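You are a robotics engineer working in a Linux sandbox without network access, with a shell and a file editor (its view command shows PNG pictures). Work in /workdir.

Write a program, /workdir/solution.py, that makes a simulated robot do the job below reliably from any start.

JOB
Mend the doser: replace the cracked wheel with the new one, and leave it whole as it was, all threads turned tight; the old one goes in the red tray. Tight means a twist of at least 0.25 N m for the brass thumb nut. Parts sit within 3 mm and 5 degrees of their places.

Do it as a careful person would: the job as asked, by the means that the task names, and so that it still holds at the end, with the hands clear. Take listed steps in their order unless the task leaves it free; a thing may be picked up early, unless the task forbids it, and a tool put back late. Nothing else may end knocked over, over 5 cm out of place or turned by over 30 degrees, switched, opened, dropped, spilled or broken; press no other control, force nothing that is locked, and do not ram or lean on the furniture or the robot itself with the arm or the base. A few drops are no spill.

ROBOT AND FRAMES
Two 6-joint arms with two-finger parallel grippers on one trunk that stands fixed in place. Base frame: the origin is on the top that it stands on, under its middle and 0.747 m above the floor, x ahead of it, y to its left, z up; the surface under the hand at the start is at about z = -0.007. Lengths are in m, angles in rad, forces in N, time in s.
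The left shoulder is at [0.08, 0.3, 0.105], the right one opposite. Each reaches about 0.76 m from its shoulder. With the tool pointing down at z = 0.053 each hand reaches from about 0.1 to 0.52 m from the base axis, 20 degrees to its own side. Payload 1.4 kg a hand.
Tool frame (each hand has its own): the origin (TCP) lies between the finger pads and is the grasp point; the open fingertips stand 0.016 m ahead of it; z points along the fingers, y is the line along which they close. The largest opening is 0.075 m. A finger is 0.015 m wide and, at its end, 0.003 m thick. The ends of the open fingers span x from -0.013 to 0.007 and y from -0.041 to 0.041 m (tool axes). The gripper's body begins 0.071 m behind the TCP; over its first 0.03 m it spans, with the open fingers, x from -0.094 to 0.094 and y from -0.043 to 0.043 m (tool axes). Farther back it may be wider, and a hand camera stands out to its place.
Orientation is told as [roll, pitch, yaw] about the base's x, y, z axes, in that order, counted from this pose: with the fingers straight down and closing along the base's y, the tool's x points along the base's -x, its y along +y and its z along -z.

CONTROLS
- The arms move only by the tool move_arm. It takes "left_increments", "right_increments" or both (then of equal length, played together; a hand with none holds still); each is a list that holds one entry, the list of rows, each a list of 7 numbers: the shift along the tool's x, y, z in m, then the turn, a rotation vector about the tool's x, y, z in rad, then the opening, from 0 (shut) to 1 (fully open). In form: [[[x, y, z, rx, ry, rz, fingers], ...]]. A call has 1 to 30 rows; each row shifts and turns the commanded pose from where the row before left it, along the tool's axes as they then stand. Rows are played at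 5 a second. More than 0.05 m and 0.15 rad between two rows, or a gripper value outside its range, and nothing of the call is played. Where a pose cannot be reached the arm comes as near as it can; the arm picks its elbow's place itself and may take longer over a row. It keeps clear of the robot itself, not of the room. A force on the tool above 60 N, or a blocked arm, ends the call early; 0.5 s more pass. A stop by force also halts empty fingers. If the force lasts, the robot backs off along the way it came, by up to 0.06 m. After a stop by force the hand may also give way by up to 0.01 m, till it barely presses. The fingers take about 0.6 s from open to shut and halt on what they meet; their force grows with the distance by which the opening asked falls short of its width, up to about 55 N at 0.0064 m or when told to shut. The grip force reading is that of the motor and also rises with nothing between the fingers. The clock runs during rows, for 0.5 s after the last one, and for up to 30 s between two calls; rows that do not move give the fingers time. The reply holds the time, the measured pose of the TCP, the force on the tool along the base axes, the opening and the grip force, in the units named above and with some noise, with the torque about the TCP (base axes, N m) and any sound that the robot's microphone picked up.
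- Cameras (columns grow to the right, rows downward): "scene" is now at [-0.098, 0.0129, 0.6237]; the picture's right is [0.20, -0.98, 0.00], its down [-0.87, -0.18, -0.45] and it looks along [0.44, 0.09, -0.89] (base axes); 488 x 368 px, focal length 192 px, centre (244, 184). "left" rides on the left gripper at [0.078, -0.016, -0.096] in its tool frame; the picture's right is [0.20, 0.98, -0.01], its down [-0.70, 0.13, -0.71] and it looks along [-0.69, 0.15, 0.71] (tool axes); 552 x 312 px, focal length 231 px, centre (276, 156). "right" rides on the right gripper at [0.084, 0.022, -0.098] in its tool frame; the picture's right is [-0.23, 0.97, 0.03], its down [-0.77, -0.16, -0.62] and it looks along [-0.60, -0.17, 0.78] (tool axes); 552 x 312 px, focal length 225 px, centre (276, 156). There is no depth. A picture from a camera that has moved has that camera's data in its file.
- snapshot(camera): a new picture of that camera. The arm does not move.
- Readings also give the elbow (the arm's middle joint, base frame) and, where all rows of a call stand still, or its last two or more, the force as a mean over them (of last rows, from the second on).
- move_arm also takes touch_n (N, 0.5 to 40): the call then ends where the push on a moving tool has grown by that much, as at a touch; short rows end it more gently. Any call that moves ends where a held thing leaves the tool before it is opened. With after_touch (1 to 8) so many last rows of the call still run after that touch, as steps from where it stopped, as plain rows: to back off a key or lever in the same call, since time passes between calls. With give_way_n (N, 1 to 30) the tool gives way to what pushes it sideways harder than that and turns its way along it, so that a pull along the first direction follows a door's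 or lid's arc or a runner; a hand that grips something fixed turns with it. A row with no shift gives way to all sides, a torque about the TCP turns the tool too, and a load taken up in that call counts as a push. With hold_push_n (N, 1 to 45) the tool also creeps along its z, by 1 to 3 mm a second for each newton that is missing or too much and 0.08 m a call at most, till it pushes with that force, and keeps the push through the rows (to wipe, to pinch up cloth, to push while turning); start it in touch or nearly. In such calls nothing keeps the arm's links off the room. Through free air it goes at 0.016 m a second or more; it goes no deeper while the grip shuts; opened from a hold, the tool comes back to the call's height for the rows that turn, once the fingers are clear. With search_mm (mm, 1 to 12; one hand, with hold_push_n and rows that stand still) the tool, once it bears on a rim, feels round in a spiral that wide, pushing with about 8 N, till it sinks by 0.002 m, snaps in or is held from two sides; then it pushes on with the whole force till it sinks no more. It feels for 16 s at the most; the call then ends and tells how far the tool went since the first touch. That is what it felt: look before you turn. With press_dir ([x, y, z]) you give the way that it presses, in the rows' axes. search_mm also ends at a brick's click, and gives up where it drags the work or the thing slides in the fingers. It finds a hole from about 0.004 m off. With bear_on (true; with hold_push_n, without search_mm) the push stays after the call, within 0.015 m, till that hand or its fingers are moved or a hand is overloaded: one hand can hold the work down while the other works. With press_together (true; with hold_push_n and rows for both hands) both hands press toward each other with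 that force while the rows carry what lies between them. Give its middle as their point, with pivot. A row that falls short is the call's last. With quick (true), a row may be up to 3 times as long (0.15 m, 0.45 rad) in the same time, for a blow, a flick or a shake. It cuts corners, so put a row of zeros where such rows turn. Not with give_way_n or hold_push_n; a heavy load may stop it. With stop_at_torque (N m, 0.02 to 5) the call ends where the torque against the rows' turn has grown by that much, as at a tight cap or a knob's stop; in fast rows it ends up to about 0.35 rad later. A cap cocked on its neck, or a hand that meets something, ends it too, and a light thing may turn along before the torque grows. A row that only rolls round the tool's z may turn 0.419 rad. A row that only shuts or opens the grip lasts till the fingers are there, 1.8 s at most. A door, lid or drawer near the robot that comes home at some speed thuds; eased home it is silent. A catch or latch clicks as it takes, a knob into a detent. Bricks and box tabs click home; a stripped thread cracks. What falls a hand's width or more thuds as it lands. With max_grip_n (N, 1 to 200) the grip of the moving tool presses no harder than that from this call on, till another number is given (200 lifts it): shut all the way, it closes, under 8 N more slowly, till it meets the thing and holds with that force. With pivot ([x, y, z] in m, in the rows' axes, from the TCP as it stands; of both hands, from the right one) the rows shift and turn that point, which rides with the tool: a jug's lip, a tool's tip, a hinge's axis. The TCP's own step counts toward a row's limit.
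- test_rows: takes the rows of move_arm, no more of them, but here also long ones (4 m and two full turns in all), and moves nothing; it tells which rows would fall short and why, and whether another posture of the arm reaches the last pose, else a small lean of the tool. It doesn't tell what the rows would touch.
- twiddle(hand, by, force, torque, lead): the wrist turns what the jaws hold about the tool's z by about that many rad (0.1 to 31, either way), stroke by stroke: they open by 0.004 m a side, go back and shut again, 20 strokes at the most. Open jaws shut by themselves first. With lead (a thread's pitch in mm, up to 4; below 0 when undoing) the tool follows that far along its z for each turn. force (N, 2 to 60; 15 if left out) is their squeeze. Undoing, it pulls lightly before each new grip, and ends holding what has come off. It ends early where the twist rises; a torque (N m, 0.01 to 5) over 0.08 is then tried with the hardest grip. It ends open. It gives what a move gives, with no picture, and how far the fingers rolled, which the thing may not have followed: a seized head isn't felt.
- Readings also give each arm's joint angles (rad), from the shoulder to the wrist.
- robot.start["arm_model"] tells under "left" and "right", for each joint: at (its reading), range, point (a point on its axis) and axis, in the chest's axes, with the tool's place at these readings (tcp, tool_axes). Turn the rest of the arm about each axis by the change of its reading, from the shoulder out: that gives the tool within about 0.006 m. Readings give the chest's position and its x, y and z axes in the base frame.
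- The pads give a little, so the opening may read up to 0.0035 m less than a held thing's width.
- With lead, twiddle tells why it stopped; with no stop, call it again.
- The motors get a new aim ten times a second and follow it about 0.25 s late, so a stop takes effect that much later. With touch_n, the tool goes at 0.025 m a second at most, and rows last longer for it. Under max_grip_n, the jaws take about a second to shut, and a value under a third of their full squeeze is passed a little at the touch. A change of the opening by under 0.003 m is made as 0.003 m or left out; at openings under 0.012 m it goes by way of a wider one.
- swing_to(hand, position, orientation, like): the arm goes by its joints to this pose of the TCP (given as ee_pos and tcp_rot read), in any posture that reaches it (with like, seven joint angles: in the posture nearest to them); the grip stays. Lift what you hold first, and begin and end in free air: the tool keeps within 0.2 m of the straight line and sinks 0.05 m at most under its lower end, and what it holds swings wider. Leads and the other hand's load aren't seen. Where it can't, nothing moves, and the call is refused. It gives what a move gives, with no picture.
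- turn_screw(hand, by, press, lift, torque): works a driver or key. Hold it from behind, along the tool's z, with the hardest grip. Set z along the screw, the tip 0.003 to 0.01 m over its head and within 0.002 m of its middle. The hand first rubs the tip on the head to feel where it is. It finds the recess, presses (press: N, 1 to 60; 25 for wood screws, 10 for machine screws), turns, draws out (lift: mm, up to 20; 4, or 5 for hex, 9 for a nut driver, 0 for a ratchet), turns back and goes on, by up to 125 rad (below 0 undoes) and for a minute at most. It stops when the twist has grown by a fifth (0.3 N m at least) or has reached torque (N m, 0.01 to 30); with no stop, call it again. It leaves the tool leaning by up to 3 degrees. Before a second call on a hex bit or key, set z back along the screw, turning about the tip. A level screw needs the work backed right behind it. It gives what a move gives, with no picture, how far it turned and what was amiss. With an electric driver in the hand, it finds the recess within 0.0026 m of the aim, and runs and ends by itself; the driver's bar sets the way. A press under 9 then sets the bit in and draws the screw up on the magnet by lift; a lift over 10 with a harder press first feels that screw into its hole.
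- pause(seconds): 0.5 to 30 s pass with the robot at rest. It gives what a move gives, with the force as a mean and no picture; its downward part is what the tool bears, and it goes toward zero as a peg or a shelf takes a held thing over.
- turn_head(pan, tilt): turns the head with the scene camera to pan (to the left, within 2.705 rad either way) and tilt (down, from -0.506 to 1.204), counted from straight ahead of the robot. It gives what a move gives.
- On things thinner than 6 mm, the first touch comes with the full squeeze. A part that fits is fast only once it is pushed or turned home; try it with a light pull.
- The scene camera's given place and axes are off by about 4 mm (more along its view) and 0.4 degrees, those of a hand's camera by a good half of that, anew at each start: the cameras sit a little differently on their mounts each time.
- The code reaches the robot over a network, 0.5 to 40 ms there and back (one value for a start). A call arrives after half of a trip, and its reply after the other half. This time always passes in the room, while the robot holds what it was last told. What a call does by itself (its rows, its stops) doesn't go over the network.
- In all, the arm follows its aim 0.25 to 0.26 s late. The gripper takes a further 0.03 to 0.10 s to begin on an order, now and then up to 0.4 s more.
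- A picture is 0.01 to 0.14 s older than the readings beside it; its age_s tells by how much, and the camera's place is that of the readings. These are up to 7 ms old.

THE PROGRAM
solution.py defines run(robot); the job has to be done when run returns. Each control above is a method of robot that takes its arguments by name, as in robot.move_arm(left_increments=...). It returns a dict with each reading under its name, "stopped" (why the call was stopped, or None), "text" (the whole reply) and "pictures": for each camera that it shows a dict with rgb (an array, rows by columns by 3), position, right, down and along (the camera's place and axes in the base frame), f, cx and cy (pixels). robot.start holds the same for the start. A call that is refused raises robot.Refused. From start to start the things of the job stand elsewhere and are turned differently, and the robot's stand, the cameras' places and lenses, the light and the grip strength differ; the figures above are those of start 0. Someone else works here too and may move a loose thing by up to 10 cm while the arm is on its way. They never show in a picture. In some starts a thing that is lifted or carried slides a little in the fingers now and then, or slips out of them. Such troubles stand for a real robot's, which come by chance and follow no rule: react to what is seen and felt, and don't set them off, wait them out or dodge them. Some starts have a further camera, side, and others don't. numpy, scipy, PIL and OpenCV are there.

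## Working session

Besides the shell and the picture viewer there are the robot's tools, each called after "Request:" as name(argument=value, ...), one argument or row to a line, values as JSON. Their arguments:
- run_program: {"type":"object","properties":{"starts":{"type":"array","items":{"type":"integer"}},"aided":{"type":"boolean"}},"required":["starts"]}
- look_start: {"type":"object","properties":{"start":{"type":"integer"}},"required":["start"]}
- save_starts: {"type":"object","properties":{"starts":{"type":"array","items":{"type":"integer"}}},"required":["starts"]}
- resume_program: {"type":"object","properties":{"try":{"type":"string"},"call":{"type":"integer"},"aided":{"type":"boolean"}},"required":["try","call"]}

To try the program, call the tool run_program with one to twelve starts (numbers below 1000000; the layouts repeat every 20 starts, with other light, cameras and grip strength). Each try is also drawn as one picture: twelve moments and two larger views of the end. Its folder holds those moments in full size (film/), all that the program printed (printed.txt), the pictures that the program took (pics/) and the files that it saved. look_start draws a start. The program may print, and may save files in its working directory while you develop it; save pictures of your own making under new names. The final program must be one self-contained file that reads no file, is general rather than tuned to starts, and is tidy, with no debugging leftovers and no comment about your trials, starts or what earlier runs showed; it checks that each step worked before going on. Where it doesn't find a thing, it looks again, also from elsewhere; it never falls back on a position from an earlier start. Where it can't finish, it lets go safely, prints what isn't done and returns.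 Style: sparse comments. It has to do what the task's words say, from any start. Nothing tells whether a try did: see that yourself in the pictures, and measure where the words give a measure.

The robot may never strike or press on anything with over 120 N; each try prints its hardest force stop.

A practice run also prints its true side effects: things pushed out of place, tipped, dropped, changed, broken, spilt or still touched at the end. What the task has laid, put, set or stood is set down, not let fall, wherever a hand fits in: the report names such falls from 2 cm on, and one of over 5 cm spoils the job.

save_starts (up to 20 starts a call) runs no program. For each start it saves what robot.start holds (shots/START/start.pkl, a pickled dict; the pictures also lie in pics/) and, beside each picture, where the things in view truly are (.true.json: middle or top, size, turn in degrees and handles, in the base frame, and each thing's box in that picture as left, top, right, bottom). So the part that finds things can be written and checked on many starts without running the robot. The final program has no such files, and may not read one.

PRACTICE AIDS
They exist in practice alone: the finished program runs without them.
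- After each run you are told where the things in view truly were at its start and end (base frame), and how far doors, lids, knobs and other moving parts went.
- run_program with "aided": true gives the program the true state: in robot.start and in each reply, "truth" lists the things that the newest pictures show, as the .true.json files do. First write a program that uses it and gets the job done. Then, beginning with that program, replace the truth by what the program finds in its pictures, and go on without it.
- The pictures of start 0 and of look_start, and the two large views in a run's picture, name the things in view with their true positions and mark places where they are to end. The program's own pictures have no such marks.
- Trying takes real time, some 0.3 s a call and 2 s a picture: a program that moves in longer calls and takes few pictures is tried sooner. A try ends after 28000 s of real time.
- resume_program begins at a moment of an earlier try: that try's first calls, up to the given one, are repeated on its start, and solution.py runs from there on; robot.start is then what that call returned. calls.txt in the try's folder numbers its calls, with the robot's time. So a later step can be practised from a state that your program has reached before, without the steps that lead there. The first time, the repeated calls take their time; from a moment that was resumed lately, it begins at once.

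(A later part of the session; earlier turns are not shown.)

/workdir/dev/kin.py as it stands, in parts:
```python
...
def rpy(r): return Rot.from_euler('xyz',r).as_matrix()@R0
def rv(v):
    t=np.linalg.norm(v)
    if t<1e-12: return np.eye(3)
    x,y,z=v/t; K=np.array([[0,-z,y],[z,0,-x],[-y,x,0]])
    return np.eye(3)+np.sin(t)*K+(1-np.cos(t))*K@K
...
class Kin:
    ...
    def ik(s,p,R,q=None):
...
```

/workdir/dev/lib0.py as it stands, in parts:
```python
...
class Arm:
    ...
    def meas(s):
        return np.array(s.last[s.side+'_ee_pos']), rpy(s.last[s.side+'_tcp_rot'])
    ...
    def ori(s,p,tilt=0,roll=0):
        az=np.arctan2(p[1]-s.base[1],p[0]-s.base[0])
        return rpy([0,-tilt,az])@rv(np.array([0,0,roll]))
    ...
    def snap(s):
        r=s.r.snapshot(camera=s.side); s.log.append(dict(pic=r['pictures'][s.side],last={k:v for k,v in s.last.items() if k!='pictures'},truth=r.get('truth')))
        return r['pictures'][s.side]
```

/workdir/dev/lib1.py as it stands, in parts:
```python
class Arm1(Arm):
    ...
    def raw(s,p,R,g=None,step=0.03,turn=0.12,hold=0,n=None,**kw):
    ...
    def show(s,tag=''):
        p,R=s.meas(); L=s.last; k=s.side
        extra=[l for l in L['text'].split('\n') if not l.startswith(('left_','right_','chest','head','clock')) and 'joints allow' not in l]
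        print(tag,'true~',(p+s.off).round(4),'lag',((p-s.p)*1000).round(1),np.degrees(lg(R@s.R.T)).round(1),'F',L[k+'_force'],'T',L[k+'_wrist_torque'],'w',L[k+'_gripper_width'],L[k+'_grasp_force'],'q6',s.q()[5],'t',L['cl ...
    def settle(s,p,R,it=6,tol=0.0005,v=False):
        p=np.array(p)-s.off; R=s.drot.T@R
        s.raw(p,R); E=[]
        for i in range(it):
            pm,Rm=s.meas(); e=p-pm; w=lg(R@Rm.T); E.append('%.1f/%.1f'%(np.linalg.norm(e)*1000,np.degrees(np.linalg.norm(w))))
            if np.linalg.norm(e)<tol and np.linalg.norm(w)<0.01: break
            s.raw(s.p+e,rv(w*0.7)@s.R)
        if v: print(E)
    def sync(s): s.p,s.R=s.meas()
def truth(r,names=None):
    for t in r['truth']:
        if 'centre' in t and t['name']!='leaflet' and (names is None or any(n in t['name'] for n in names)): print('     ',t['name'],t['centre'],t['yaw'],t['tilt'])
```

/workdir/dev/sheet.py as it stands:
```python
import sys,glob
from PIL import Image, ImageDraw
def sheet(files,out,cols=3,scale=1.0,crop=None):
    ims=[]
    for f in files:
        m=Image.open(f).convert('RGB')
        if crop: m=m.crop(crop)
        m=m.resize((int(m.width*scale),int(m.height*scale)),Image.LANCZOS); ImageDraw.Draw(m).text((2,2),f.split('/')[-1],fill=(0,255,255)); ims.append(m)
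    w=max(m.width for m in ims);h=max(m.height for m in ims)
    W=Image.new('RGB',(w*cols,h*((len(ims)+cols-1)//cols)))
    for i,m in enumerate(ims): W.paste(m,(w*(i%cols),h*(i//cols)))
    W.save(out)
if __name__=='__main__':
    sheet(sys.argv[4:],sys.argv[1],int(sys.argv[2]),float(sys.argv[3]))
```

```bash
cd /workdir; tail -6 runs/006_start11/calls.txt; cat dev/kin.py dev/lib0.py dev/lib1.py > solution.py; cat >> solution.py <<'E'
def run(robot):
    print('arm_model' in robot.start)
    if 'arm_model' not in robot.start: robot.start['arm_model']=pickle.load(open('/workdir/shots/11/start.pkl','rb'))['arm_model']
    a=Arm1(robot,'right'); a.off=np.array([3.8,-1,-4.5])/1000; a.drot=rv(np.radians([-0.47,-1.7,0.8]))
    Z=np.array([0,0,1.]); a.g=0.6
    c=np.array([0.3195,-0.148,0.089]); 
    Rr=lambda r: a.drot.T@a.ori(c,0,r)
    a.raw(a.p,a.R); a.raw(c-a.off,Rr(1.7),turn=0.14); a.show('back')
    for i in range(14):
        a.raw(a.p,a.R,g=0.0,max_grip_n=40); a.show('shut')
        if i==0:a.snap()
        for k in range(2):
            rows=[[0,0,0,0,0,-1.7/6,0.]]*6
            a.last=robot.move_arm(right_increments=[rows]); a.R=a.R@rv(-1.7*Z); a.show('turn')
        truth(a.last,['nut'])
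        z=a.meas()[0][2]
        a.raw(a.p+Z*0.01,a.R); a.show('pull')
        if a.meas()[0][2]>z+0.003: break
        a.raw(a.p-Z*0.01,a.R)
        a.raw(a.p,a.R,g=0.6)
        rows=[[0,0,0,0,0,3.4/10,0.6]]*10
        a.last=robot.move_arm(right_increments=[rows]); a.R=a.R@rv(3.4*Z); a.show('back')
        a.raw(a.p+Z*0.0006,a.R)
    truth(a.last,['nut']); a.snap()
    a.raw(a.p+Z*0.01,a.R); a.show('pull'); a.snap()
    a.raw(a.p+Z*0.01,a.R); a.show('pull'); a.snap()
    pickle.dump((a.log,a.tr),open('snaps.pkl','wb'))
E
```

```text
43 33.2 s move_arm
44 33.2 s snapshot
45 34.2 s move_arm
46 34.2 s snapshot
47 69.9 s twiddle
48 70.0 s snapshot
```

Request:
resume_program(
  try="006_start11",
  call=44,
  aided=true,
)

```text
start 11: the program ran to its end; ended at 141 s after 84 calls; force stops 0; side effects: doser nut is still touched; picture: runs/007_start11/film.png
truly, at the start (base frame, m): new wheel middle [0.3, -0.279, 0.01], turned 91.0 degrees; doser cover middle [0.313, -0.068, 0.092], turned -85.0 degrees; brass thumb nut middle [0.306, 0.012, 0.077], turned -85.0 degrees; brass thumb nut middle [0.319, -0.148, 0.077], turned -85.0 degrees; black doser knob middle [0.313, -0.068, 0.099], turned -85.0 degrees; cracked wheel middle [0.313, -0.068, 0.068], turned -85.0 degrees; red tray top [0.264, 0.181, -0.003], turned -81.0 degrees; red tray middle [0.264, 0.181, 0.006], turned -81.0 degrees; leaflet middle [0.598, -0.022, 0.132], turned -94.0 degrees
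truly, at the end (base frame, m): new wheel middle [0.3, -0.279, 0.01], turned 91.0 degrees; doser cover middle [0.313, -0.068, 0.092], turned -85.0 degrees; brass thumb nut middle [0.306, 0.012, 0.077], turned -85.0 degrees; brass thumb nut middle [0.314, -0.145, 0.108], turned 43.0 degrees; black doser knob middle [0.208, -0.142, 0.006], turned -93.0 degrees; cracked wheel middle [0.313, -0.068, 0.068], turned -85.0 degrees; red tray top [0.264, 0.181, -0.003], turned -81.0 degrees; red tray middle [0.264, 0.181, 0.006], turned -81.0 degrees; leaflet middle [0.598, -0.022, 0.132], turned -94.0 degrees
9] w 0.0246 31.9 q6 -1.532 t 118.2 None []
      brass thumb nut [0.306, 0.012, 0.077] -85.0 0
      brass thumb nut [0.319, -0.148, 0.081] 16.0 0
pull true~ [ 0.3245 -0.1542  0.0894] lag [  5.   -6.2 -13.8] [-1.6  0.2 -1.3] F [-0.4, -3.3, -8.1] T [-0.04, -0.16, -0.11] w 0.0246 31.5 q6 -1.536 t 118.9 None []
back true~ [ 0.3196 -0.1469  0.0896] lag [ 0.1  1.1 -3.6] [-0.1  0.8  0.3] F [6.0, 2.9, 2.7] T [0.01, 0.1, 0.08] w 0.0448 0.1 q6 1.56 t 123.2 None []
shut true~ [ 0.3222 -0.1459  0.0898] lag [ 2.7  2.1 -4. ] [0.1 0.2 0.1] F [4.6, 3.0, 1.1] T [-0.04, 0.05, 0.05] w 0.0248 35.0 q6 1.566 t 125.2 None []
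turn true~ [ 0.3188 -0.152   0.0907] lag [-0.7 -4.  -3.1] [-0.1  0.8 -1.6] F [-0.6, -1.3, 0.4] T [-0.11, -0.07, -0.08] w 0.0248 34.7 q6 0.023 t 127.0 None []
turn true~ [ 0.3256 -0.154   0.0895] lag [ 6.1 -6.  -4.3] [-1.1 -0.3 -1.2] F [6.5, 3.0, 2.3] T [-0.23, 0.16, -0.06] w 0.0248 34.5 q6 -1.539 t 128.7 None []
      brass thumb nut [0.306, 0.012, 0.077] -85.0 0
      brass thumb nut [0.319, -0.148, 0.082] -151.0 0
pull true~ [ 0.3246 -0.155   0.0898] lag [  5.1  -7.  -14. ] [-1.4  0.  -1.1] F [-1.9, -5.4, -10.8] T [-0.1, -0.12, -0.03] w 0.0248 35.3 q6 -1.541 t 129.4 None []
back true~ [ 0.3195 -0.1468  0.0903] lag [ 0.   1.2 -3.5] [-0.   1.   0.2] F [5.2, 3.0, 1.9] T [-0.04, 0.04, 0.09] w 0.0448 0.1 q6 1.562 t 133.6 None []
shut true~ [ 0.3219 -0.1462  0.0898] lag [ 2.4  1.8 -4.6] [ 0.2  0.2 -0. ] F [2.1, 3.6, -0.3] T [-0.05, -0.07, 0.03] w 0.0248 35.2 q6 1.566 t 135.7 None []
turn true~ [ 0.3187 -0.1519  0.0907] lag [-0.8 -3.9 -3.7] [-0.1  0.8 -1.5] F [-6.3, -4.5, -0.3] T [0.03, -0.12, -0.09] w 0.0248 35.6 q6 0.019 t 137.4 None []
turn true~ [ 0.3256 -0.1532  0.0897] lag [ 6.1 -5.2 -4.7] [-1.5  0.1 -1.3] F [4.3, 1.7, 0.9] T [-0.1, -0.1, -0.06] w 0.0248 34.6 q6 -1.536 t 139.2 None []
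      brass thumb nut [0.306, 0.012, 0.077] -85.0 0
      brass thumb nut [0.319, -0.147, 0.083] 42.0 0
pull true~ [ 0.3245 -0.154   0.0957] lag [ 5.  -6.  -8.7] [-1.5  0.2 -1.3] F [3.0, -0.4, -3.5] T [0.05, -0.01, -0.03] w 0.0248 34.9 q6 -1.536 t 139.9 None []
      brass thumb nut [0.306, 0.012, 0.077] -85.0 0
      brass thumb nut [0.319, -0.147, 0.088] 42.0 0
pull true~ [ 0.3223 -0.1535  0.105 ] lag [ 2.8 -5.5 -9.4] [-1.2  0.9 -1.2] F [-0.4, -1.8, -3.9] T [-0.02, -0.08, -0.02] w 0.0248 35.6 q6 -1.538 t 140.7 None []
pull true~ [ 0.3205 -0.1522  0.1152] lag [ 1.  -4.2 -9.2] [-1.   1.2 -1. ] F [-0.2, -0.1, -3.4] T [-0.03, -0.05, 0.0] w 0.0248 35.8 q6 -1.538 t 141.4 None []
```

```bash
cd /workdir; grep -v "0.306, 0.012" runs/007*/printed.txt | head -20
```

```text
True
back true~ [ 0.3204 -0.1477  0.0844] lag [ 0.9  0.3 -4.6] [-0.2  0.8  0.6] F [4.0, 2.4, 1.2] T [-0.04, -0.02, 0.03] w 0.045 0.1 q6 1.552 t 37.1 None []
shut true~ [ 0.3225 -0.147   0.0848] lag [ 3.   1.  -4.2] [0.  0.2 0. ] F [4.2, 2.2, -0.4] T [-0.07, 0.02, 0.03] w 0.0246 31.6 q6 1.562 t 39.0 None []
turn true~ [ 0.3194 -0.1515  0.0855] lag [-0.1 -3.5 -3.5] [-0.2  0.5 -1.3] F [-6.0, -5.5, 0.6] T [-0.02, -0.2, -0.12] w 0.0246 32.0 q6 0.019 t 40.7 None []
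turn true~ [ 0.3251 -0.1528  0.0843] lag [ 5.6 -4.8 -4.7] [-1.2 -0.1 -1.1] F [5.8, 1.1, 0.5] T [0.01, -0.01, -0.06] w 0.0246 31.5 q6 -1.539 t 42.5 None []
      brass thumb nut [0.319, -0.148, 0.078] 109.0 0
pull true~ [ 0.3239 -0.1535  0.0846] lag [  4.4  -5.5 -14.4] [-1.3  0.2 -1.2] F [-0.9, -3.8, -7.4] T [0.03, -0.08, -0.03] w 0.0246 31.8 q6 -1.539 t 43.2 None []
back true~ [ 0.32   -0.1465  0.0865] lag [ 0.5  1.5 -2.5] [-0.   0.7  0.4] F [3.9, 2.8, 1.4] T [0.05, 0.04, 0.09] w 0.0446 0.1 q6 1.56 t 47.4 None []
shut true~ [ 0.322  -0.1455  0.0859] lag [ 2.5  2.5 -3.7] [0.3 0.1 0.3] F [4.2, 3.0, 0.9] T [-0.16, 0.18, 0.06] w 0.025 35.7 q6 1.56 t 49.5 None []
turn true~ [ 0.3184 -0.1522  0.0867] lag [-1.1 -4.2 -2.9] [ 0.1  0.6 -1.3] F [-1.7, -2.3, 0.4] T [0.02, 0.06, -0.08] w 0.025 35.2 q6 0.017 t 51.2 None []
turn true~ [ 0.3257 -0.1543  0.0853] lag [ 6.2 -6.3 -4.3] [-1.4 -0.2 -1.5] F [3.2, 0.6, -0.3] T [0.09, -0.44, -0.08] w 0.025 35.2 q6 -1.534 t 52.9 None []
      brass thumb nut [0.319, -0.148, 0.078] -60.0 0
pull true~ [ 0.3248 -0.1548  0.0857] lag [  5.3  -6.8 -13.9] [-1.6 -0.  -1.2] F [1.2, -2.9, -8.3] T [0.05, -0.13, -0.04] w 0.025 35.3 q6 -1.538 t 53.6 None []
back true~ [ 0.3195 -0.1455  0.0857] lag [ 0.   2.5 -3.9] [-0.1  0.9  0.4] F [5.2, 2.8, 2.2] T [0.01, 0.03, 0.03] w 0.045 0.1 q6 1.562 t 57.8 None []
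shut true~ [ 0.3217 -0.1449  0.0854] lag [ 2.2  3.1 -4.8] [0.1 0.4 0.3] F [5.3, 3.8, 1.3] T [-0.16, 0.13, 0.06] w 0.0248 32.5 q6 1.564 t 60.4 None []
turn true~ [ 0.3178 -0.1523  0.0863] lag [-1.7 -4.3 -3.9] [-0.1  0.9 -1.2] F [-2.1, -2.5, 0.1] T [-0.1, -0.07, -0.11] w 0.0248 32.3 q6 0.016 t 62.1 None []
turn true~ [ 0.3261 -0.1544  0.0851] lag [ 6.6 -6.4 -5.1] [-1.6 -0.4 -1.2] F [8.8, 2.5, 1.4] T [-0.14, 0.26, -0.06] w 0.0248 32.1 q6 -1.536 t 64.1 None []
      brass thumb nut [0.319, -0.148, 0.079] 134.0 0
pull true~ [ 0.3254 -0.1555  0.0852] lag [  5.9  -7.5 -15. ] [-1.8 -0.1 -1.2] F [0.0, -4.9, -8.3] T [-0.12, -0.09, -0.11] w 0.0248 31.9 q6 -1.539 t 64.8 None []
back true~ [ 0.3197 -0.1463  0.087 ] lag [ 0.2  1.7 -3.2] [-0.1  0.8  0.5] F [-0.5, 0.4, 0.1] T [0.06, 0.02, 0.07] w 0.0448 0.1 q6 1.559 t 69.0 None []
```

```bash
cd /workdir; python3 -c "
import sys,glob; sys.path.insert(0,'dev')
from sheet import sheet
sheet(sorted(glob.glob('runs/007_start11/pics/*right.png'))[-4:],'pics/s.png',4,3.5,(225,70,345,190))
"; tail -2 runs/007_start11/calls.txt
cat dev/kin.py dev/lib0.py dev/lib1.py > solution.py; cat >> solution.py <<'E'
def run(robot):
    a=Arm1(robot,'right'); a.off=np.array([3.8,-1,-4.5])/1000; a.drot=rv(np.radians([-0.47,-1.7,0.8]))
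    Z=np.array([0,0,1.]); a.g=0.0
    a.p=a.p-np.array([1,-4.2,-9.2])/1000; a.R=rv(-np.radians([-1,1.2,-1]))@a.R
    def put(c,R,name,g):
        a.settle([c[0],c[1],0.15],R,it=0); a.settle(np.array(c)+Z*0.012,R,it=1); a.snap(); a.show('above'); truth(a.last,[name])
        a.raw(a.p-Z*0.03,a.R,step=0.003,touch_n=5); a.show('touch'); truth(a.last,[name]); a.sync()
        a.raw(a.p,a.R,g=g); a.show('open'); a.raw(a.p+Z*0.04,a.R); a.show('up'); a.snap(); a.settle([c[0],c[1],0.15],R,it=0); a.snap();  truth(a.last,[name])
    c=[0.16,-0.17,0.012]; put(c,a.ori(c),'nut',0.6)
    c=np.array([0.306,0.012,0.091]); a.off=np.array([3.,0,-7])/1000
    Rr=lambda r: a.drot.T@a.ori(c,0,r)
    a.raw(np.array([0.27,-0.05,0.15]),Rr(0))
    a.raw(c-a.off+Z*0.02,a.ori(c,0.05)); a.show(); a.snap()
    a.raw(c-a.off,Rr(0)); a.show(); a.snap()
    for r in np.arange(-2,2.1,0.5): print(r,a.K.ik(c-a.off,Rr(r),a.q()))
    a.raw(c-a.off,Rr(0.7)); a.show()
    for i in range(30):
        rows=[[0,0,0,0,0,0,0.]]+[[0,0,0,0,0,-0.35,0.]]*4+[[0,0,-0.01,0,0,0,0.]]
        z=a.meas()[0][2]
        a.last=robot.move_arm(right_increments=[rows]); a.R=a.R@rv(-1.4*Z); a.p=a.p+0.01*Z; a.show('turn')
        if a.meas()[0][2]>z+0.003: break
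        rows=[[0,0,0.0097,0,0,0,0.]]+[[0,0,0,0,0,0,0.6]]+[[0,0,0,0,0,0.35,0.6]]*4
        a.last=robot.move_arm(right_increments=[rows]); a.R=a.R@rv(1.4*Z); a.p=a.p-0.0097*Z
    truth(a.last,['nut']); a.snap()
    pickle.dump((a.log,a.tr),open('snaps.pkl','wb'))
E
cd dev; python3 -c "
from kin import *
st=pickle.load(open('../shots/1/start.pkl','rb'))
K=Kin(st,'right')
for z in (0.09,0.10,0.11,0.13,0.15):
  for tilt in (0,0.1,0.2):
    out=[]
    for r in (0.12,0.16,0.25,0.3,0.32,0.34,0.36,0.38,0.40,0.42):
        q=None;m=-1
        for ro in np.arange(0,2.5,0.05):
            q,ok=K.ik(np.array([0.06+r,-0.3,z]),rpy([0,-tilt,0])@rv(np.array([0,0,ro])),q)
            if not(ok and (q>K.lo).all() and (q<K.hi).all()): break
            m=ro
        out.append('%.2f:%.2f'%(r,m))
    print(z,tilt,' '.join(out))
"
```

```text
127 141.4 s move_arm
128 141.4 s snapshot
0.09 0 0.12:2.35 0.16:2.30 0.25:2.20 0.30:2.15 0.32:2.15 0.34:2.15 0.36:2.15 0.38:2.15 0.40:2.15 0.42:2.15
0.09 0.1 0.12:2.40 0.16:2.30 0.25:2.20 0.30:2.15 0.32:2.15 0.34:2.15 0.36:2.15 0.38:2.15 0.40:2.15 0.42:2.15
0.09 0.2 0.12:2.45 0.16:2.35 0.25:2.20 0.30:2.20 0.32:2.15 0.34:2.15 0.36:2.15 0.38:2.15 0.40:2.15 0.42:2.15
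0.1 0 0.12:2.35 0.16:2.30 0.25:2.20 0.30:2.15 0.32:2.15 0.34:2.15 0.36:2.15 0.38:2.15 0.40:2.15 0.42:-1.00
0.1 0.1 0.12:2.40 0.16:2.30 0.25:2.20 0.30:2.15 0.32:2.15 0.34:2.15 0.36:2.15 0.38:2.15 0.40:2.15 0.42:2.15
0.1 0.2 0.12:2.45 0.16:2.35 0.25:2.20 0.30:2.20 0.32:2.15 0.34:2.15 0.36:2.15 0.38:2.15 0.40:2.15 0.42:2.15
0.11 0 0.12:2.35 0.16:2.30 0.25:2.20 0.30:2.15 0.32:2.15 0.34:2.15 0.36:2.15 0.38:2.15 0.40:2.15 0.42:-1.00
0.11 0.1 0.12:2.40 0.16:2.30 0.25:2.20 0.30:2.15 0.32:2.15 0.34:2.15 0.36:2.15 0.38:2.15 0.40:2.15 0.42:2.15
0.11 0.2 0.12:2.45 0.16:2.35 0.25:2.20 0.30:2.20 0.32:2.15 0.34:2.15 0.36:2.15 0.38:2.15 0.40:2.15 0.42:2.15
0.13 0 0.12:1.90 0.16:2.30 0.25:2.20 0.30:2.15 0.32:2.15 0.34:2.15 0.36:2.15 0.38:-1.00 0.40:-1.00 0.42:-1.00
0.13 0.1 0.12:2.25 0.16:2.30 0.25:2.20 0.30:2.15 0.32:2.15 0.34:2.15 0.36:2.15 0.38:2.15 0.40:2.15 0.42:2.15
0.13 0.2 0.12:2.45 0.16:2.35 0.25:2.20 0.30:2.20 0.32:2.15 0.34:2.15 0.36:2.15 0.38:2.15 0.40:2.15 0.42:2.15
0.15 0 0.12:1.10 0.16:2.05 0.25:2.20 0.30:2.15 0.32:2.15 0.34:2.15 0.36:-1.00 0.38:-1.00 0.40:-1.00 0.42:-1.00
0.15 0.1 0.12:1.65 0.16:2.30 0.25:2.20 0.30:2.15 0.32:2.15 0.34:2.15 0.36:2.15 0.38:2.15 0.40:-1.00 0.42:-1.00
0.15 0.2 0.12:2.05 0.16:2.35 0.25:2.20 0.30:2.20 0.32:2.15 0.34:2.15 0.36:2.15 0.38:2.15 0.40:2.15 0.42:2.15
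```

View /workdir/pics/s.png

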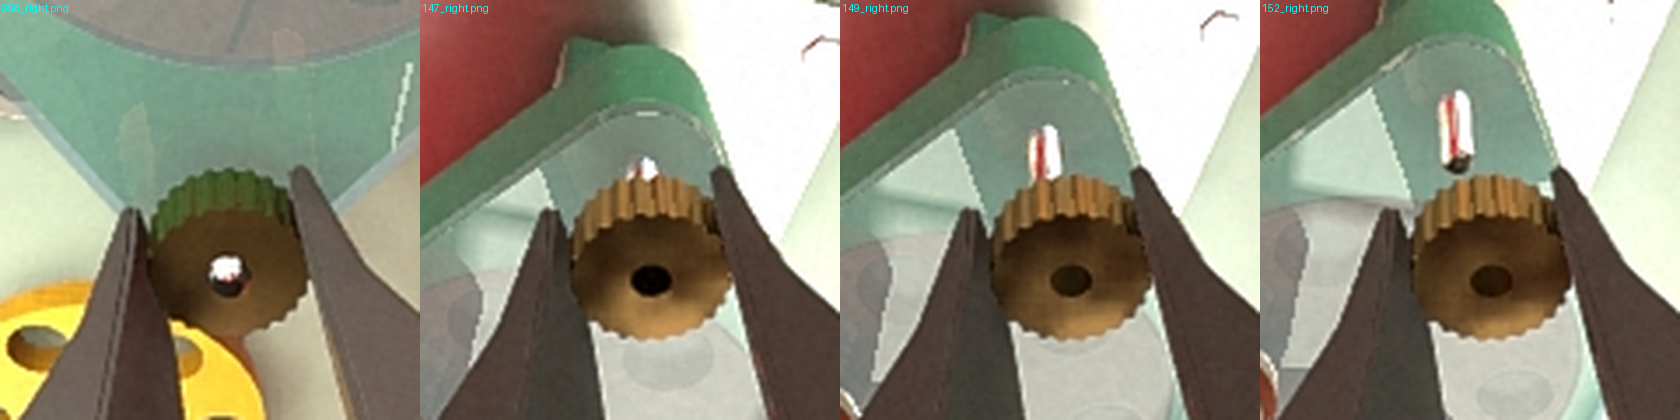

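```bash
cd /workdir; cat dev/kin.py dev/lib0.py dev/lib1.py > solution.py; cat >> solution.py <<'E'
def run(robot):
    a=Arm1(robot,'right'); a.off=np.array([3.8,-1,-4.5])/1000; a.drot=rv(np.radians([-0.47,-1.7,0.8]))
    Z=np.array([0,0,1.]); a.g=0.0
    a.p=a.p-np.array([1,-4.2,-9.2])/1000; a.R=rv(-np.radians([-1,1.2,-1]))@a.R
    def put(c,R,name,g):
        a.settle([c[0],c[1],0.14],R,it=0); a.settle(np.array(c)+Z*0.012,R,it=1); a.snap(); a.show('above'); truth(a.last,[name])
        a.raw(a.p-Z*0.03,a.R,step=0.003,touch_n=5); a.show('touch'); truth(a.last,[name]); a.sync()
        a.raw(a.p,a.R,g=g); a.show('open'); a.raw(a.p+Z*0.04,a.R); a.show('up'); a.snap(); a.settle([c[0],c[1],0.14],R,it=0); a.snap();  truth(a.last,[name])
    c=[0.16,-0.17,0.012]; put(c,a.ori(c),'nut',0.6)
    c=np.array([0.306,0.012,0.089]); a.off=np.array([3.,0,-7])/1000
    Rr=lambda r: a.drot.T@a.ori(c,0,r)
    a.raw(np.array([0.27,-0.05,0.15]),Rr(0))
    a.raw(c-a.off+Z*0.03,Rr(1.7),turn=0.14); a.show(); a.snap()
    a.raw(c-a.off,Rr(1.7)); a.show(); a.snap()
    for i in range(14):
        rows=[[0,0,0,0,0,0,0.]]+[[0,0,0,0,0,-0.4,0.]]*9+[[0,0,-0.01,0,0,0,0.]]
        z=a.meas()[0][2]
        a.last=robot.move_arm(right_increments=[rows],max_grip_n=200); a.R=a.R@rv(-3.6*Z); a.p=a.p+0.01*Z; a.show('turn')
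        if a.meas()[0][2]>z+0.004: break
        rows=[[0,0,0.0093,0,0,0,0.]]+[[0,0,0,0,0,0,0.6]]+[[0,0,0,0,0,0.4,0.6]]*9
        a.last=robot.move_arm(right_increments=[rows]); a.R=a.R@rv(3.6*Z); a.p=a.p-0.0093*Z
    truth(a.last,['nut']); a.raw(a.p+Z*0.03,a.R,step=0.01); a.snap()
    a.raw(np.array([0.23,-0.03,0.15]),Rr(-1))
    c=[0.16,-0.10,0.012]; put(c,a.ori(c),'nut',0.8)
    y=np.radians(5); R=rpy([0,0,y]); h=np.array([0.313,-0.068,0.108])+0.0425*np.array([np.cos(y),np.sin(y),0])
    a.off=np.array([3.3,-0.6,-6.5])/1000
    a.settle([0.313,-0.068,0.145],R,it=0); a.snap()
    a.settle(h+Z*0.034,R,it=0); a.show(); a.snap()
    a.settle(h,R,it=2); a.show(); a.snap()
    pickle.dump((a.log,a.tr),open('snaps.pkl','wb'))
E
```

```text
(no output)
```

Request:
resume_program(
  try="007_start11",
  call=127,
  aided=true,
)

```text
start 11: the program ran to its end; ended at 231 s after 55 calls; force stops 0; side effects: the hand isn't clear of doser cover; picture: runs/008_start11/film.png
truly, at the start (base frame, m): new wheel middle [0.3, -0.279, 0.01], turned 91.0 degrees; doser cover middle [0.313, -0.068, 0.092], turned -85.0 degrees; brass thumb nut middle [0.306, 0.012, 0.077], turned -85.0 degrees; brass thumb nut middle [0.319, -0.148, 0.077], turned -85.0 degrees; black doser knob middle [0.313, -0.068, 0.099], turned -85.0 degrees; cracked wheel middle [0.313, -0.068, 0.068], turned -85.0 degrees; red tray top [0.264, 0.181, -0.003], turned -81.0 degrees; red tray middle [0.264, 0.181, 0.006], turned -81.0 degrees; leaflet middle [0.598, -0.022, 0.132], turned -94.0 degrees
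truly, at the end (base frame, m): new wheel middle [0.3, -0.279, 0.01], turned 91.0 degrees; doser cover middle [0.313, -0.068, 0.092], turned -85.0 degrees; brass thumb nut middle [0.306, 0.012, 0.082], turned 69.0 degrees; brass thumb nut middle [0.154, -0.17, 0.001], turned -25.0 degrees; black doser knob middle [0.208, -0.142, 0.006], turned -93.0 degrees; cracked wheel middle [0.313, -0.068, 0.068], turned -85.0 degrees; red tray top [0.264, 0.181, -0.003], turned -81.0 degrees; red tray middle [0.264, 0.181, 0.006], turned -81.0 degrees; leaflet middle [0.598, -0.022, 0.132], turned -94.0 degrees
775 t 194.7 None []
turn true~ [0.315  0.0053 0.0931] lag [  9.   -6.7 -10.8] [-1.4 -1.1 -1.7] F [5.3, 3.2, -3.1] T [0.54, -0.13, -0.09] w 0.0246 53.5 q6 -1.772 t 200.5 None []
turn true~ [0.3155 0.0052 0.0927] lag [  9.5  -6.8 -11.9] [-1.7 -1.2 -1.4] F [7.7, 3.7, -3.9] T [0.36, -0.15, 0.0] w 0.0248 53.8 q6 -1.773 t 206.4 None []
turn true~ [0.3098 0.0074 0.0999] lag [ 3.8 -4.6 -5.4] [-1.  -1.2 -0.4] F [1.9, 0.5, -1.0] T [-0.03, -0.12, -0.06] w 0.0 33.6 q6 -1.777 t 212.5 stopped in row 11 (right hand): the held thing left the tool; the commanded pose is now the measured one ['stopped in row 11 (right hand): the held thing left the tool; the commanded pose is now the measured one']
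      brass thumb nut [0.306, 0.012, 0.082] 69.0 0
      brass thumb nut [0.154, -0.17, 0.001] -25.0 0
above true~ [ 0.1613 -0.103   0.0205] lag [ 4.9 -5.1 -7.2] [-0.8 -1.8 -0.9] F [0.2, 1.7, -0.1] T [-0.01, -0.03, -0.04] w 0.0446 0.1 q6 0.01 t 219.9 None []
      brass thumb nut [0.306, 0.012, 0.082] 69.0 0
      brass thumb nut [0.154, -0.17, 0.001] -25.0 0
touch true~ [ 0.1625 -0.1019  0.0046] lag [ 6.1 -4.   6.9] [-0.6 -2.  -0.6] F [-0.8, -0.6, 1.1] T [-0.04, 0.06, -0.04] w 0.0446 0.0 q6 0.002 t 222.2 stopped in row 9 (right hand): the force on the tool changed by as much as was asked; the commanded pose now lies on the row's line, as far along as the tool got ["stopped in row 9 (right hand): the force on the tool changed by as much as was asked; the commanded pose now lies on the row's line, as far along as the tool got"]
      brass thumb nut [0.306, 0.012, 0.082] 69.0 0
      brass thumb nut [0.154, -0.17, 0.001] -25.0 0
open true~ [ 0.163  -0.1026  0.005 ] lag [ 0.5 -0.7  0.4] [-0.4 -0.3  0.2] F [-0.9, -2.1, 0.9] T [0.01, -0.09, 0.01] w 0.0596 0.1 q6 0.003 t 223.2 None []
up true~ [ 0.1609 -0.1073  0.0394] lag [-1.6 -5.4 -5.2] [-1.5  0.8  0.1] F [-0.9, 0.2, -3.8] T [0.03, -0.1, -0.03] w 0.0596 0.0 q6 -0.002 t 224.1 None []
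      brass thumb nut [0.306, 0.012, 0.082] 69.0 0
      brass thumb nut [0.154, -0.17, 0.001] -25.0 0
 true~ [ 0.3111 -0.0685  0.1419] lag [-44.2  -4.2  -0.1] [-0.1  0.3  0.6] F [-4.6, -2.1, -2.6] T [-0.02, -0.03, 0.07] w 0.0596 0.1 q6 0.585 t 228.6 None ['right hand out of reach, approached as far as the arm can: row 1 (row 1: joint 4 at its end (1 is at the shoulder); short by 0.023 m and 0.0 rad)']
 true~ [ 0.356  -0.0647  0.1081] lag [-46.1  -4.6   0.7] [0.1 0.3 0.1] F [-6.2, -3.2, -3.1] T [0.06, -0.04, -0.05] w 0.0596 0.0 q6 0.532 t 231.2 None []
```

```bash
cd /workdir; head -22 runs/008*/printed.txt; python3 dev/sheet.py pics/s.png 3 1 $(ls runs/008_start11/pics/*_right.png | tail -6)
```

```text
above true~ [ 0.1592 -0.1694  0.0214] lag [ 0.7  5.2 -3.3] [ 0.2  0.7 -1. ] F [-0.8, 0.9, -1.0] T [-0.01, -0.05, -0.08] w 0.0248 35.5 q6 0.012 t 146.2 None []
      brass thumb nut [0.306, 0.012, 0.077] -85.0 0
      brass thumb nut [0.158, -0.161, 0.012] -32.0 1
touch true~ [ 0.1574 -0.1712  0.0188] lag [-1.1  3.4 24.1] [-0.   0.8 -0.6] F [1.1, 2.2, -0.7] T [-0.02, 0.02, -0.03] w 0.0248 34.6 q6 0.009 t 147.4 None ["right hand out of reach, approached as far as the arm can: row 3 (row 3: the arm would meet the robot's body; short by 0.003 m and 0.0 rad)"]
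      brass thumb nut [0.306, 0.012, 0.077] -85.0 0
      brass thumb nut [0.157, -0.164, 0.01] -32.0 1
open true~ [ 0.1574 -0.1714  0.0184] lag [ 0.  -0.2 -0.4] [0. 0. 0.] F [0.4, 0.8, -0.6] T [-0.04, 0.0, -0.02] w 0.0448 0.1 q6 0.007 t 148.3 None []
up true~ [ 0.1556 -0.174   0.0547] lag [-1.8 -2.8 -4.1] [-0.4  0.4  0.1] F [-1.1, -0.8, -3.5] T [0.07, -0.03, 0.05] w 0.0448 0.1 q6 0.007 t 149.3 None []
      brass thumb nut [0.306, 0.012, 0.077] -85.0 0
      brass thumb nut [0.154, -0.17, 0.001] -25.0 0
 true~ [0.3032 0.01   0.1215] lag [-2.8 -2.   2.5] [-0.  -0.   0.4] F [-0.8, 0.0, -0.2] T [0.03, 0.01, 0.09] w 0.0448 0.1 q6 1.592 t 155.4 None []
 true~ [0.3034 0.0116 0.0926] lag [-2.6 -0.4  3.6] [ 0.1 -0.   0.5] F [6.0, 5.2, 3.0] T [-0.05, 0.09, 0.06] w 0.0448 0.0 q6 1.593 t 156.3 None []
turn true~ [0.3153 0.0054 0.0907] lag [ 9.3 -6.6 -8.3] [-1.2 -1.3 -1.4] F [4.8, 2.1, -2.3] T [0.39, -0.21, -0.02] w 0.0244 54.2 q6 -1.775 t 159.3 None []
turn true~ [0.3157 0.0052 0.0872] lag [  9.7  -6.8 -12.5] [-1.7 -1.1 -1.6] F [7.2, 4.1, -4.2] T [0.33, -0.18, -0.05] w 0.0244 53.5 q6 -1.773 t 165.2 None []
turn true~ [0.3154 0.0051 0.0883] lag [  9.4  -6.9 -12.1] [-1.9 -1.1 -1.5] F [1.5, -0.8, -4.1] T [0.43, -0.18, 0.0] w 0.0246 53.8 q6 -1.773 t 171.1 None []
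turn true~ [0.3155 0.0052 0.0884] lag [  9.5  -6.8 -12.7] [-1.6 -0.9 -1.7] F [1.9, -1.6, -5.4] T [0.37, -0.08, -0.07] w 0.0248 53.9 q6 -1.77 t 177.0 None []
turn true~ [0.3154 0.0051 0.0892] lag [  9.4  -6.9 -12.6] [-1.7 -1.1 -1.6] F [0.7, -3.2, -5.9] T [0.38, -0.2, -0.06] w 0.0246 53.8 q6 -1.772 t 182.8 None []
turn true~ [0.3142 0.0055 0.0895] lag [  8.2  -6.5 -13. ] [-1.5 -0.5 -1.3] F [-0.1, -5.1, -6.4] T [0.34, -0.14, -0.04] w 0.0244 54.0 q6 -1.777 t 188.8 None []
turn true~ [0.3148 0.0058 0.0907] lag [  8.8  -6.2 -12.5] [-1.7 -0.9 -1.3] F [5.7, 3.5, -3.5] T [0.27, -0.1, -0.06] w 0.0244 53.9 q6 -1.775 t 194.7 None []
turn true~ [0.315  0.0053 0.0931] lag [  9.   -6.7 -10.8] [-1.4 -1.1 -1.7] F [5.3, 3.2, -3.1] T [0.54, -0.13, -0.09] w 0.0246 53.5 q6 -1.772 t 200.5 None []
turn true~ [0.3155 0.0052 0.0927] lag [  9.5  -6.8 -11.9] [-1.7 -1.2 -1.4] F [7.7, 3.7, -3.9] T [0.36, -0.15, 0.0] w 0.0248 53.8 q6 -1.773 t 206.4 None []
turn true~ [0.3098 0.0074 0.0999] lag [ 3.8 -4.6 -5.4] [-1.  -1.2 -0.4] F [1.9, 0.5, -1.0] T [-0.03, -0.12, -0.06] w 0.0 33.6 q6 -1.777 t 212.5 stopped in row 11 (right hand): the held thing left the tool; the commanded pose is now the measured one ['stopped in row 11 (right hand): the held thing left the tool; the commanded pose is now the measured one']
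```

View /workdir/pics/s.png

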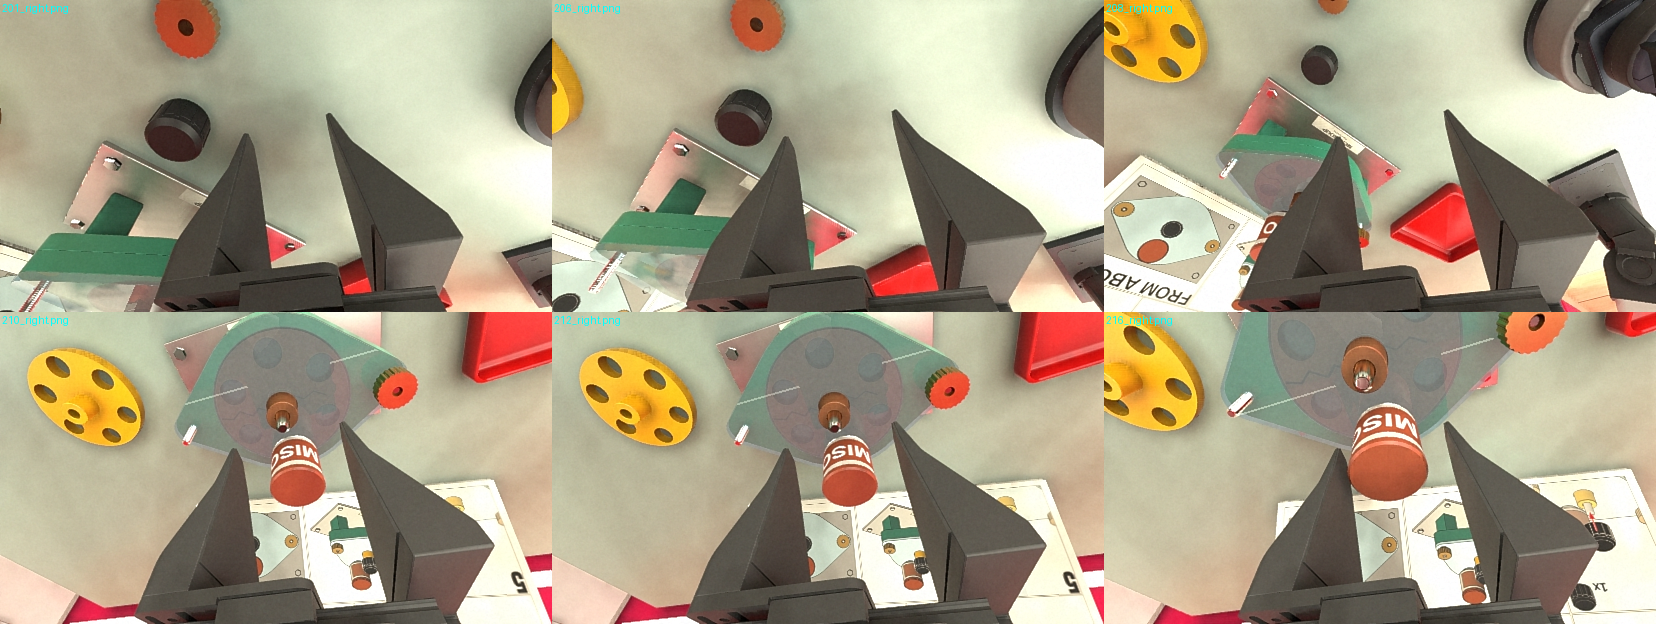

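```bash
cd /workdir; tail -2 runs/008_start11/calls.txt; cat dev/kin.py dev/lib0.py dev/lib1.py > solution.py; cat >> solution.py <<'E'
def run(robot):
    a=Arm1(robot,'right'); a.off=np.array([0,1.8,-4.5])/1000; a.drot=rv(np.radians([-0.47,-1.7,0.8]))
    Z=np.array([0,0,1.]); a.g=0.8
    y=np.radians(5); R=rpy([0,0,y]); C=np.array([0.313,-0.068,0]); u=np.array([np.cos(y),np.sin(y),0])
    def put(c,R,name,g):
        a.settle([c[0],c[1],0.15],R,it=0); a.settle(np.array(c)+Z*0.012,R,it=0); a.snap()
        a.raw(a.p-Z*0.03,a.R,step=0.003,touch_n=5); a.show('touch'); truth(a.last,[name]); a.sync()
        a.raw(a.p,a.R,g=g); a.raw(a.p+Z*0.04,a.R); a.snap(); a.settle([c[0],c[1],0.14],R,it=0); a.snap();  truth(a.last,[name])
    def tour():
        for p,t,r in [(C+Z*0.14,0,-1.2),(C+Z*0.14,0,0),(C+Z*0.14,0,1.5),(C+Z*0.14+u*0.03,0,1.9),(C+Z*0.14-u*0.05,0,0.6)]:
            a.settle(p,a.ori(p,t,r),it=0); a.snap()
        a.show('tour')
    a.raw(a.p+Z*0.025,a.R); a.raw(a.p+[-0.04,0,0.01],a.R)
    c=np.array([0.306,0.012,0.093])
    a.settle(c+Z*0.045,a.ori(c,0,1.5),it=0); a.settle(c,a.ori(c,0,1.5),it=1); a.snap()
    a.raw(a.p,a.R,g=0); a.show('shut'); a.snap()
    a.raw(a.p,a.R@rv(-3*Z),turn=0.14); a.show('turn'); a.raw(a.p+Z*0.035,a.R,step=0.007); a.show('lift'); truth(a.last,['nut']); a.snap()
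    a.raw(np.array([0.23,-0.03,0.15]),a.R)
    c=[0.14,-0.08,0.012]; put(c,a.ori(c),'nut',0.8)
    tour()
    h=C+0.0425*u+Z*0.108; R=a.ori(h,0,1.2)
    a.settle(h+Z*0.034,R,it=0); a.settle(h,R,it=1); a.snap(); a.raw(a.p,a.R,g=0); a.show('shut'); a.snap()
    for i in range(4):
        a.raw(a.p+Z*0.011,a.R); a.show('lift'); truth(a.last,['cover','cracked'])
    a.snap()
    print(robot.test_rows(right_increments=[[[0,0,-0.01,0,0,0,0]]*4])['text'])
    p=a.p+Z*0.012; a.raw(p,a.ori(p,0.1,1.2)); a.show('lift'); truth(a.last,['cover','cracked']); a.snap()
    c=[0.23,-0.44,0.037]; a.settle([0.3,-0.25,0.16],a.ori([0.3,-0.25],0,1.2),it=0); put(c,a.ori(c,0,1.2),'cover',0.8)
    a.settle([0.3,-0.25,0.15],a.ori([0.3,-0.25],0,0),it=0)
    tour()
    R=rpy([0,0,y]); a.g=0.6
    a.settle(C+Z*0.13,R,it=0); a.settle(C+Z*0.083,R,it=1); a.snap(); a.raw(a.p,a.R,g=0); a.show('shut'); a.snap()
    for i in range(5):
        a.raw(a.p+Z*0.012,a.R); a.show('lift'); truth(a.last,['cracked'])
    a.snap()
    c=[0.43,-0.38,0.025]; a.settle([0.33,-0.3,0.15],a.ori([0.33,-0.3],0,1.5),it=0); put(c,a.ori(c,0,1.5),'cracked',0.8)
    a.settle([0.3,-0.25,0.15],a.ori([0.3,-0.25],0,0),it=0)
    tour()
    pickle.dump((a.log,a.tr),open('snaps.pkl','wb'))
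E
```

```text
181 231.2 s move_arm
182 231.3 s snapshot
```

Request:
resume_program(
  try="008_start11",
  call=181,
  aided=true,
)

```text
start 11: the program ran to its end; ended at 340 s after 99 calls; force stops 0; side effects: none; picture: runs/009_start11/film.png
truly, at the start (base frame, m): new wheel middle [0.3, -0.279, 0.01], turned 91.0 degrees; doser cover middle [0.313, -0.068, 0.092], turned -85.0 degrees; brass thumb nut middle [0.306, 0.012, 0.077], turned -85.0 degrees; brass thumb nut middle [0.319, -0.148, 0.077], turned -85.0 degrees; black doser knob middle [0.313, -0.068, 0.099], turned -85.0 degrees; cracked wheel middle [0.313, -0.068, 0.068], turned -85.0 degrees; red tray top [0.264, 0.181, -0.003], turned -81.0 degrees; red tray middle [0.264, 0.181, 0.006], turned -81.0 degrees; leaflet middle [0.598, -0.022, 0.132], turned -94.0 degrees
truly, at the end (base frame, m): new wheel middle [0.3, -0.279, 0.01], turned 91.0 degrees; doser cover middle [0.226, -0.416, 0.021], turned -161.0 degrees; brass thumb nut middle [0.142, -0.076, 0.001], turned 14.0 degrees; brass thumb nut middle [0.154, -0.17, 0.001], turned -25.0 degrees; black doser knob middle [0.208, -0.142, 0.006], turned -93.0 degrees; cracked wheel middle [0.406, -0.36, 0.01], turned 175.0 degrees; red tray top [0.264, 0.181, -0.003], turned -81.0 degrees; red tray middle [0.264, 0.181, 0.006], turned -81.0 degrees; leaflet middle [0.598, -0.022, 0.132], turned -94.0 degrees
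d in row 3 (right hand): the force on the tool changed by as much as was asked; the commanded pose now lies on the row's line, as far along as the tool got ["stopped in row 3 (right hand): the force on the tool changed by as much as was asked; the commanded pose now lies on the row's line, as far along as the tool got"]
      doser cover [0.226, -0.416, 0.022] -161.0 0
      doser cover [0.226, -0.416, 0.021] -161.0 0
tour true~ [ 0.2696 -0.0725  0.139 ] lag [ 6.4 -0.1 -1. ] [-0.2  0.7 -1.1] F [4.4, 3.3, 1.9] T [0.0, 0.04, -0.02] w 0.0596 0.0 q6 0.525 t 303.5 None []
shut true~ [ 0.3136 -0.0683  0.0802] lag [ 4.7 -0.6  2. ] [ 0.4  0.3 -0.3] F [0.8, -0.1, 1.1] T [0.16, 0.04, 0.02] w 0.0232 54.5 q6 0.583 t 307.1 None []
lift true~ [ 0.3129 -0.0689  0.0856] lag [ 4.  -1.2 -4.6] [ 0.2  0.5 -0.3] F [-5.6, -4.6, -5.5] T [0.08, -0.01, 0.07] w 0.0232 53.6 q6 0.585 t 307.9 None []
      cracked wheel [0.313, -0.068, 0.073] -85.0 0
lift true~ [ 0.3131 -0.0692  0.0971] lag [ 4.2 -1.5 -5.1] [ 0.2  0.6 -0.5] F [-6.0, -4.3, -4.7] T [0.03, -0.04, -0.02] w 0.0232 54.4 q6 0.586 t 308.6 None []
      cracked wheel [0.313, -0.068, 0.085] -85.0 0
lift true~ [ 0.3128 -0.0687  0.111 ] lag [ 3.9 -1.  -3.2] [ 0.2  0.6 -0.4] F [-4.7, -4.5, -5.0] T [0.07, -0.04, 0.0] w 0.0232 54.2 q6 0.586 t 309.3 None []
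      cracked wheel [0.313, -0.068, 0.099] -85.0 0
lift true~ [ 0.313  -0.0691  0.1234] lag [ 4.1 -1.4 -2.8] [ 0.3  0.5 -0.4] F [-7.3, -6.0, -5.7] T [0.06, -0.04, 0.0] w 0.0232 54.4 q6 0.585 t 310.1 None []
      cracked wheel [0.313, -0.068, 0.111] -85.0 0
lift true~ [ 0.3132 -0.0686  0.1371] lag [ 4.3 -0.9 -1.1] [ 0.4  0.4 -0.4] F [-4.4, -4.7, -4.5] T [0.07, -0.05, 0.06] w 0.0232 54.0 q6 0.586 t 310.8 None []
      cracked wheel [0.313, -0.068, 0.125] -85.0 0
touch true~ [ 0.4062 -0.3591  0.0218] lag [-23.8  20.9  14.8] [-0.  -0.3  3. ] F [-0.8, 0.6, -1.6] T [0.05, -0.1, 0.01] w 0.0232 53.9 q6 1.375 t 319.0 stopped in row 8 (right hand): the force on the tool changed by as much as was asked; the commanded pose now lies on the row's line, as far along as the tool got ["stopped in row 8 (right hand): the force on the tool changed by as much as was asked; the commanded pose now lies on the row's line, as far along as the tool got"]
      cracked wheel [0.406, -0.361, 0.011] 175.0 1
      cracked wheel [0.406, -0.36, 0.01] 175.0 0
tour true~ [ 0.2683 -0.0724  0.1407] lag [ 5.1 -0.   0.7] [-0.1  0.9 -1. ] F [5.3, 4.9, 3.9] T [-0.06, 0.03, -0.07] w 0.0602 0.0 q6 0.524 t 339.7 None []
```

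```bash
cd /workdir; head -28 runs/009*/printed.txt | cut -c1-260; ls runs/009_start11/pics/*_right.png | wc -l; python3 dev/sheet.py pics/s.png 3 1 $(ls runs/009_start11/pics/*_right.png | tail -21 | sed -n '1p;4p;7p;12p;13p;15p;18p;19p;21p')
```

```text
shut true~ [0.3069 0.0111 0.0869] lag [  3.8   0.2 -11.6] [-0.   0.2 -0.3] F [2.3, 1.4, 1.9] T [0.31, -0.21, -0.04] w 0.0244 54.0 q6 1.389 t 237.5 None []
turn true~ [0.3071 0.01   0.0861] lag [  4.   -0.9 -12.4] [ 0.2 -0.2 -4.9] F [6.8, 8.5, 3.1] T [-0.03, 0.2, -0.67] w 0.0248 54.1 q6 -1.316 t 242.6 None []
lift true~ [0.3054 0.0097 0.1158] lag [  2.3  -1.2 -17.7] [-0.8  0.3 -0.9] F [-3.6, -5.2, -4.6] T [0.04, -0.02, -0.11] w 0.0248 53.9 q6 -1.379 t 244.2 None []
      brass thumb nut [0.304, 0.012, 0.112] 81.0 1
      brass thumb nut [0.154, -0.17, 0.001] -25.0 0
touch true~ [ 0.1425 -0.0779  0.0071] lag [ 2.5  2.1 13.1] [ 0.3 -0.  -0.2] F [0.3, 1.5, 0.9] T [-0.11, -0.08, 0.02] w 0.0248 53.9 q6 -0.012 t 251.0 stopped in row 5 (right hand): the force on the tool changed by as much as was asked; the commanded pose now li
      brass thumb nut [0.142, -0.076, 0.002] 14.0 1
      brass thumb nut [0.154, -0.17, 0.001] -25.0 0
      brass thumb nut [0.142, -0.076, 0.001] 14.0 0
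      brass thumb nut [0.154, -0.17, 0.001] -25.0 0
tour true~ [ 0.2655 -0.0725  0.137 ] lag [ 2.3 -0.1 -3. ] [-0.9  0.6 -0.7] F [4.8, 2.8, 2.1] T [-0.04, 0.0, -0.04] w 0.0598 0.0 q6 0.531 t 266.5 None []
shut true~ [ 0.3549 -0.0643  0.1079] lag [-8.4 -0.2 -2. ] [ 0.1 -0.5  3.5] F [-1.1, -1.5, 0.3] T [0.02, -0.03, -0.03] w 0.0396 54.3 q6 1.08 t 271.6 None []
lift true~ [ 0.3543 -0.065   0.1176] lag [-9.  -0.9 -3.3] [-0.1 -0.2  3.5] F [-9.6, -5.1, -5.1] T [0.04, -0.06, -0.05] w 0.0396 54.2 q6 1.08 t 272.4 None []
      doser cover [0.313, -0.069, 0.102] -85.0 0
      cracked wheel [0.313, -0.068, 0.068] -85.0 0
lift true~ [ 0.3547 -0.0652  0.1287] lag [-8.6 -1.1 -3.2] [ 0.1 -0.5  3.5] F [-5.8, -3.7, -2.9] T [0.04, -0.08, 0.01] w 0.0396 53.6 q6 1.08 t 273.1 None []
      doser cover [0.313, -0.068, 0.113] -85.0 0
      cracked wheel [0.313, -0.068, 0.068] -85.0 0
lift true~ [ 0.3536 -0.0658  0.1347] lag [-9.7 -1.7 -8.2] [ 0.  -0.3  3.4] F [-4.4, -1.9, -3.7] T [0.04, -0.03, 0.02] w 0.0396 54.4 q6 1.082 t 273.8 None []
      doser cover [0.312, -0.069, 0.119] -85.0 0
      cracked wheel [0.313, -0.068, 0.068] -85.0 0
lift true~ [ 0.3537 -0.0657  0.1347] lag [ -9.6  -1.6 -19.2] [ 0.  -0.3  3.4] F [-3.5, -3.0, -4.3] T [0.02, -0.04, -0.01] w 0.0396 54.4 q6 1.082 t 274.6 None ['right hand out of reach, approached as far as the arm can: row 1 (row 1: joint 4 at its end (1 is at
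      doser cover [0.312, -0.069, 0.119] -85.0 0
      cracked wheel [0.313, -0.068, 0.068] -85.0 0
right hand would fall short: row 1, 2, 3, 4 (row 1: joint 4 at its end (1 is at the shoulder); short by 0.009 m and 0.0 rad; no clear posture reaches the last pose from here; it does with the tool turned by [0.227, -0.14, 0.0] rad about the base axes)
lift true~ [ 0.3543 -0.0654  0.1454] lag [ -9.   -1.3 -20.5] [-0.1  0.3  3. ] F [1.3, -0.4, -0.6] T [0.01, 0.05, -0.02] w 0.0396 53.8 q6 1.052 t 275.6 None []
      doser cover [0.315, -0.07, 0.126] -84.0 6
      cracked wheel [0.313, -0.068, 0.068] -85.0 0
34
```

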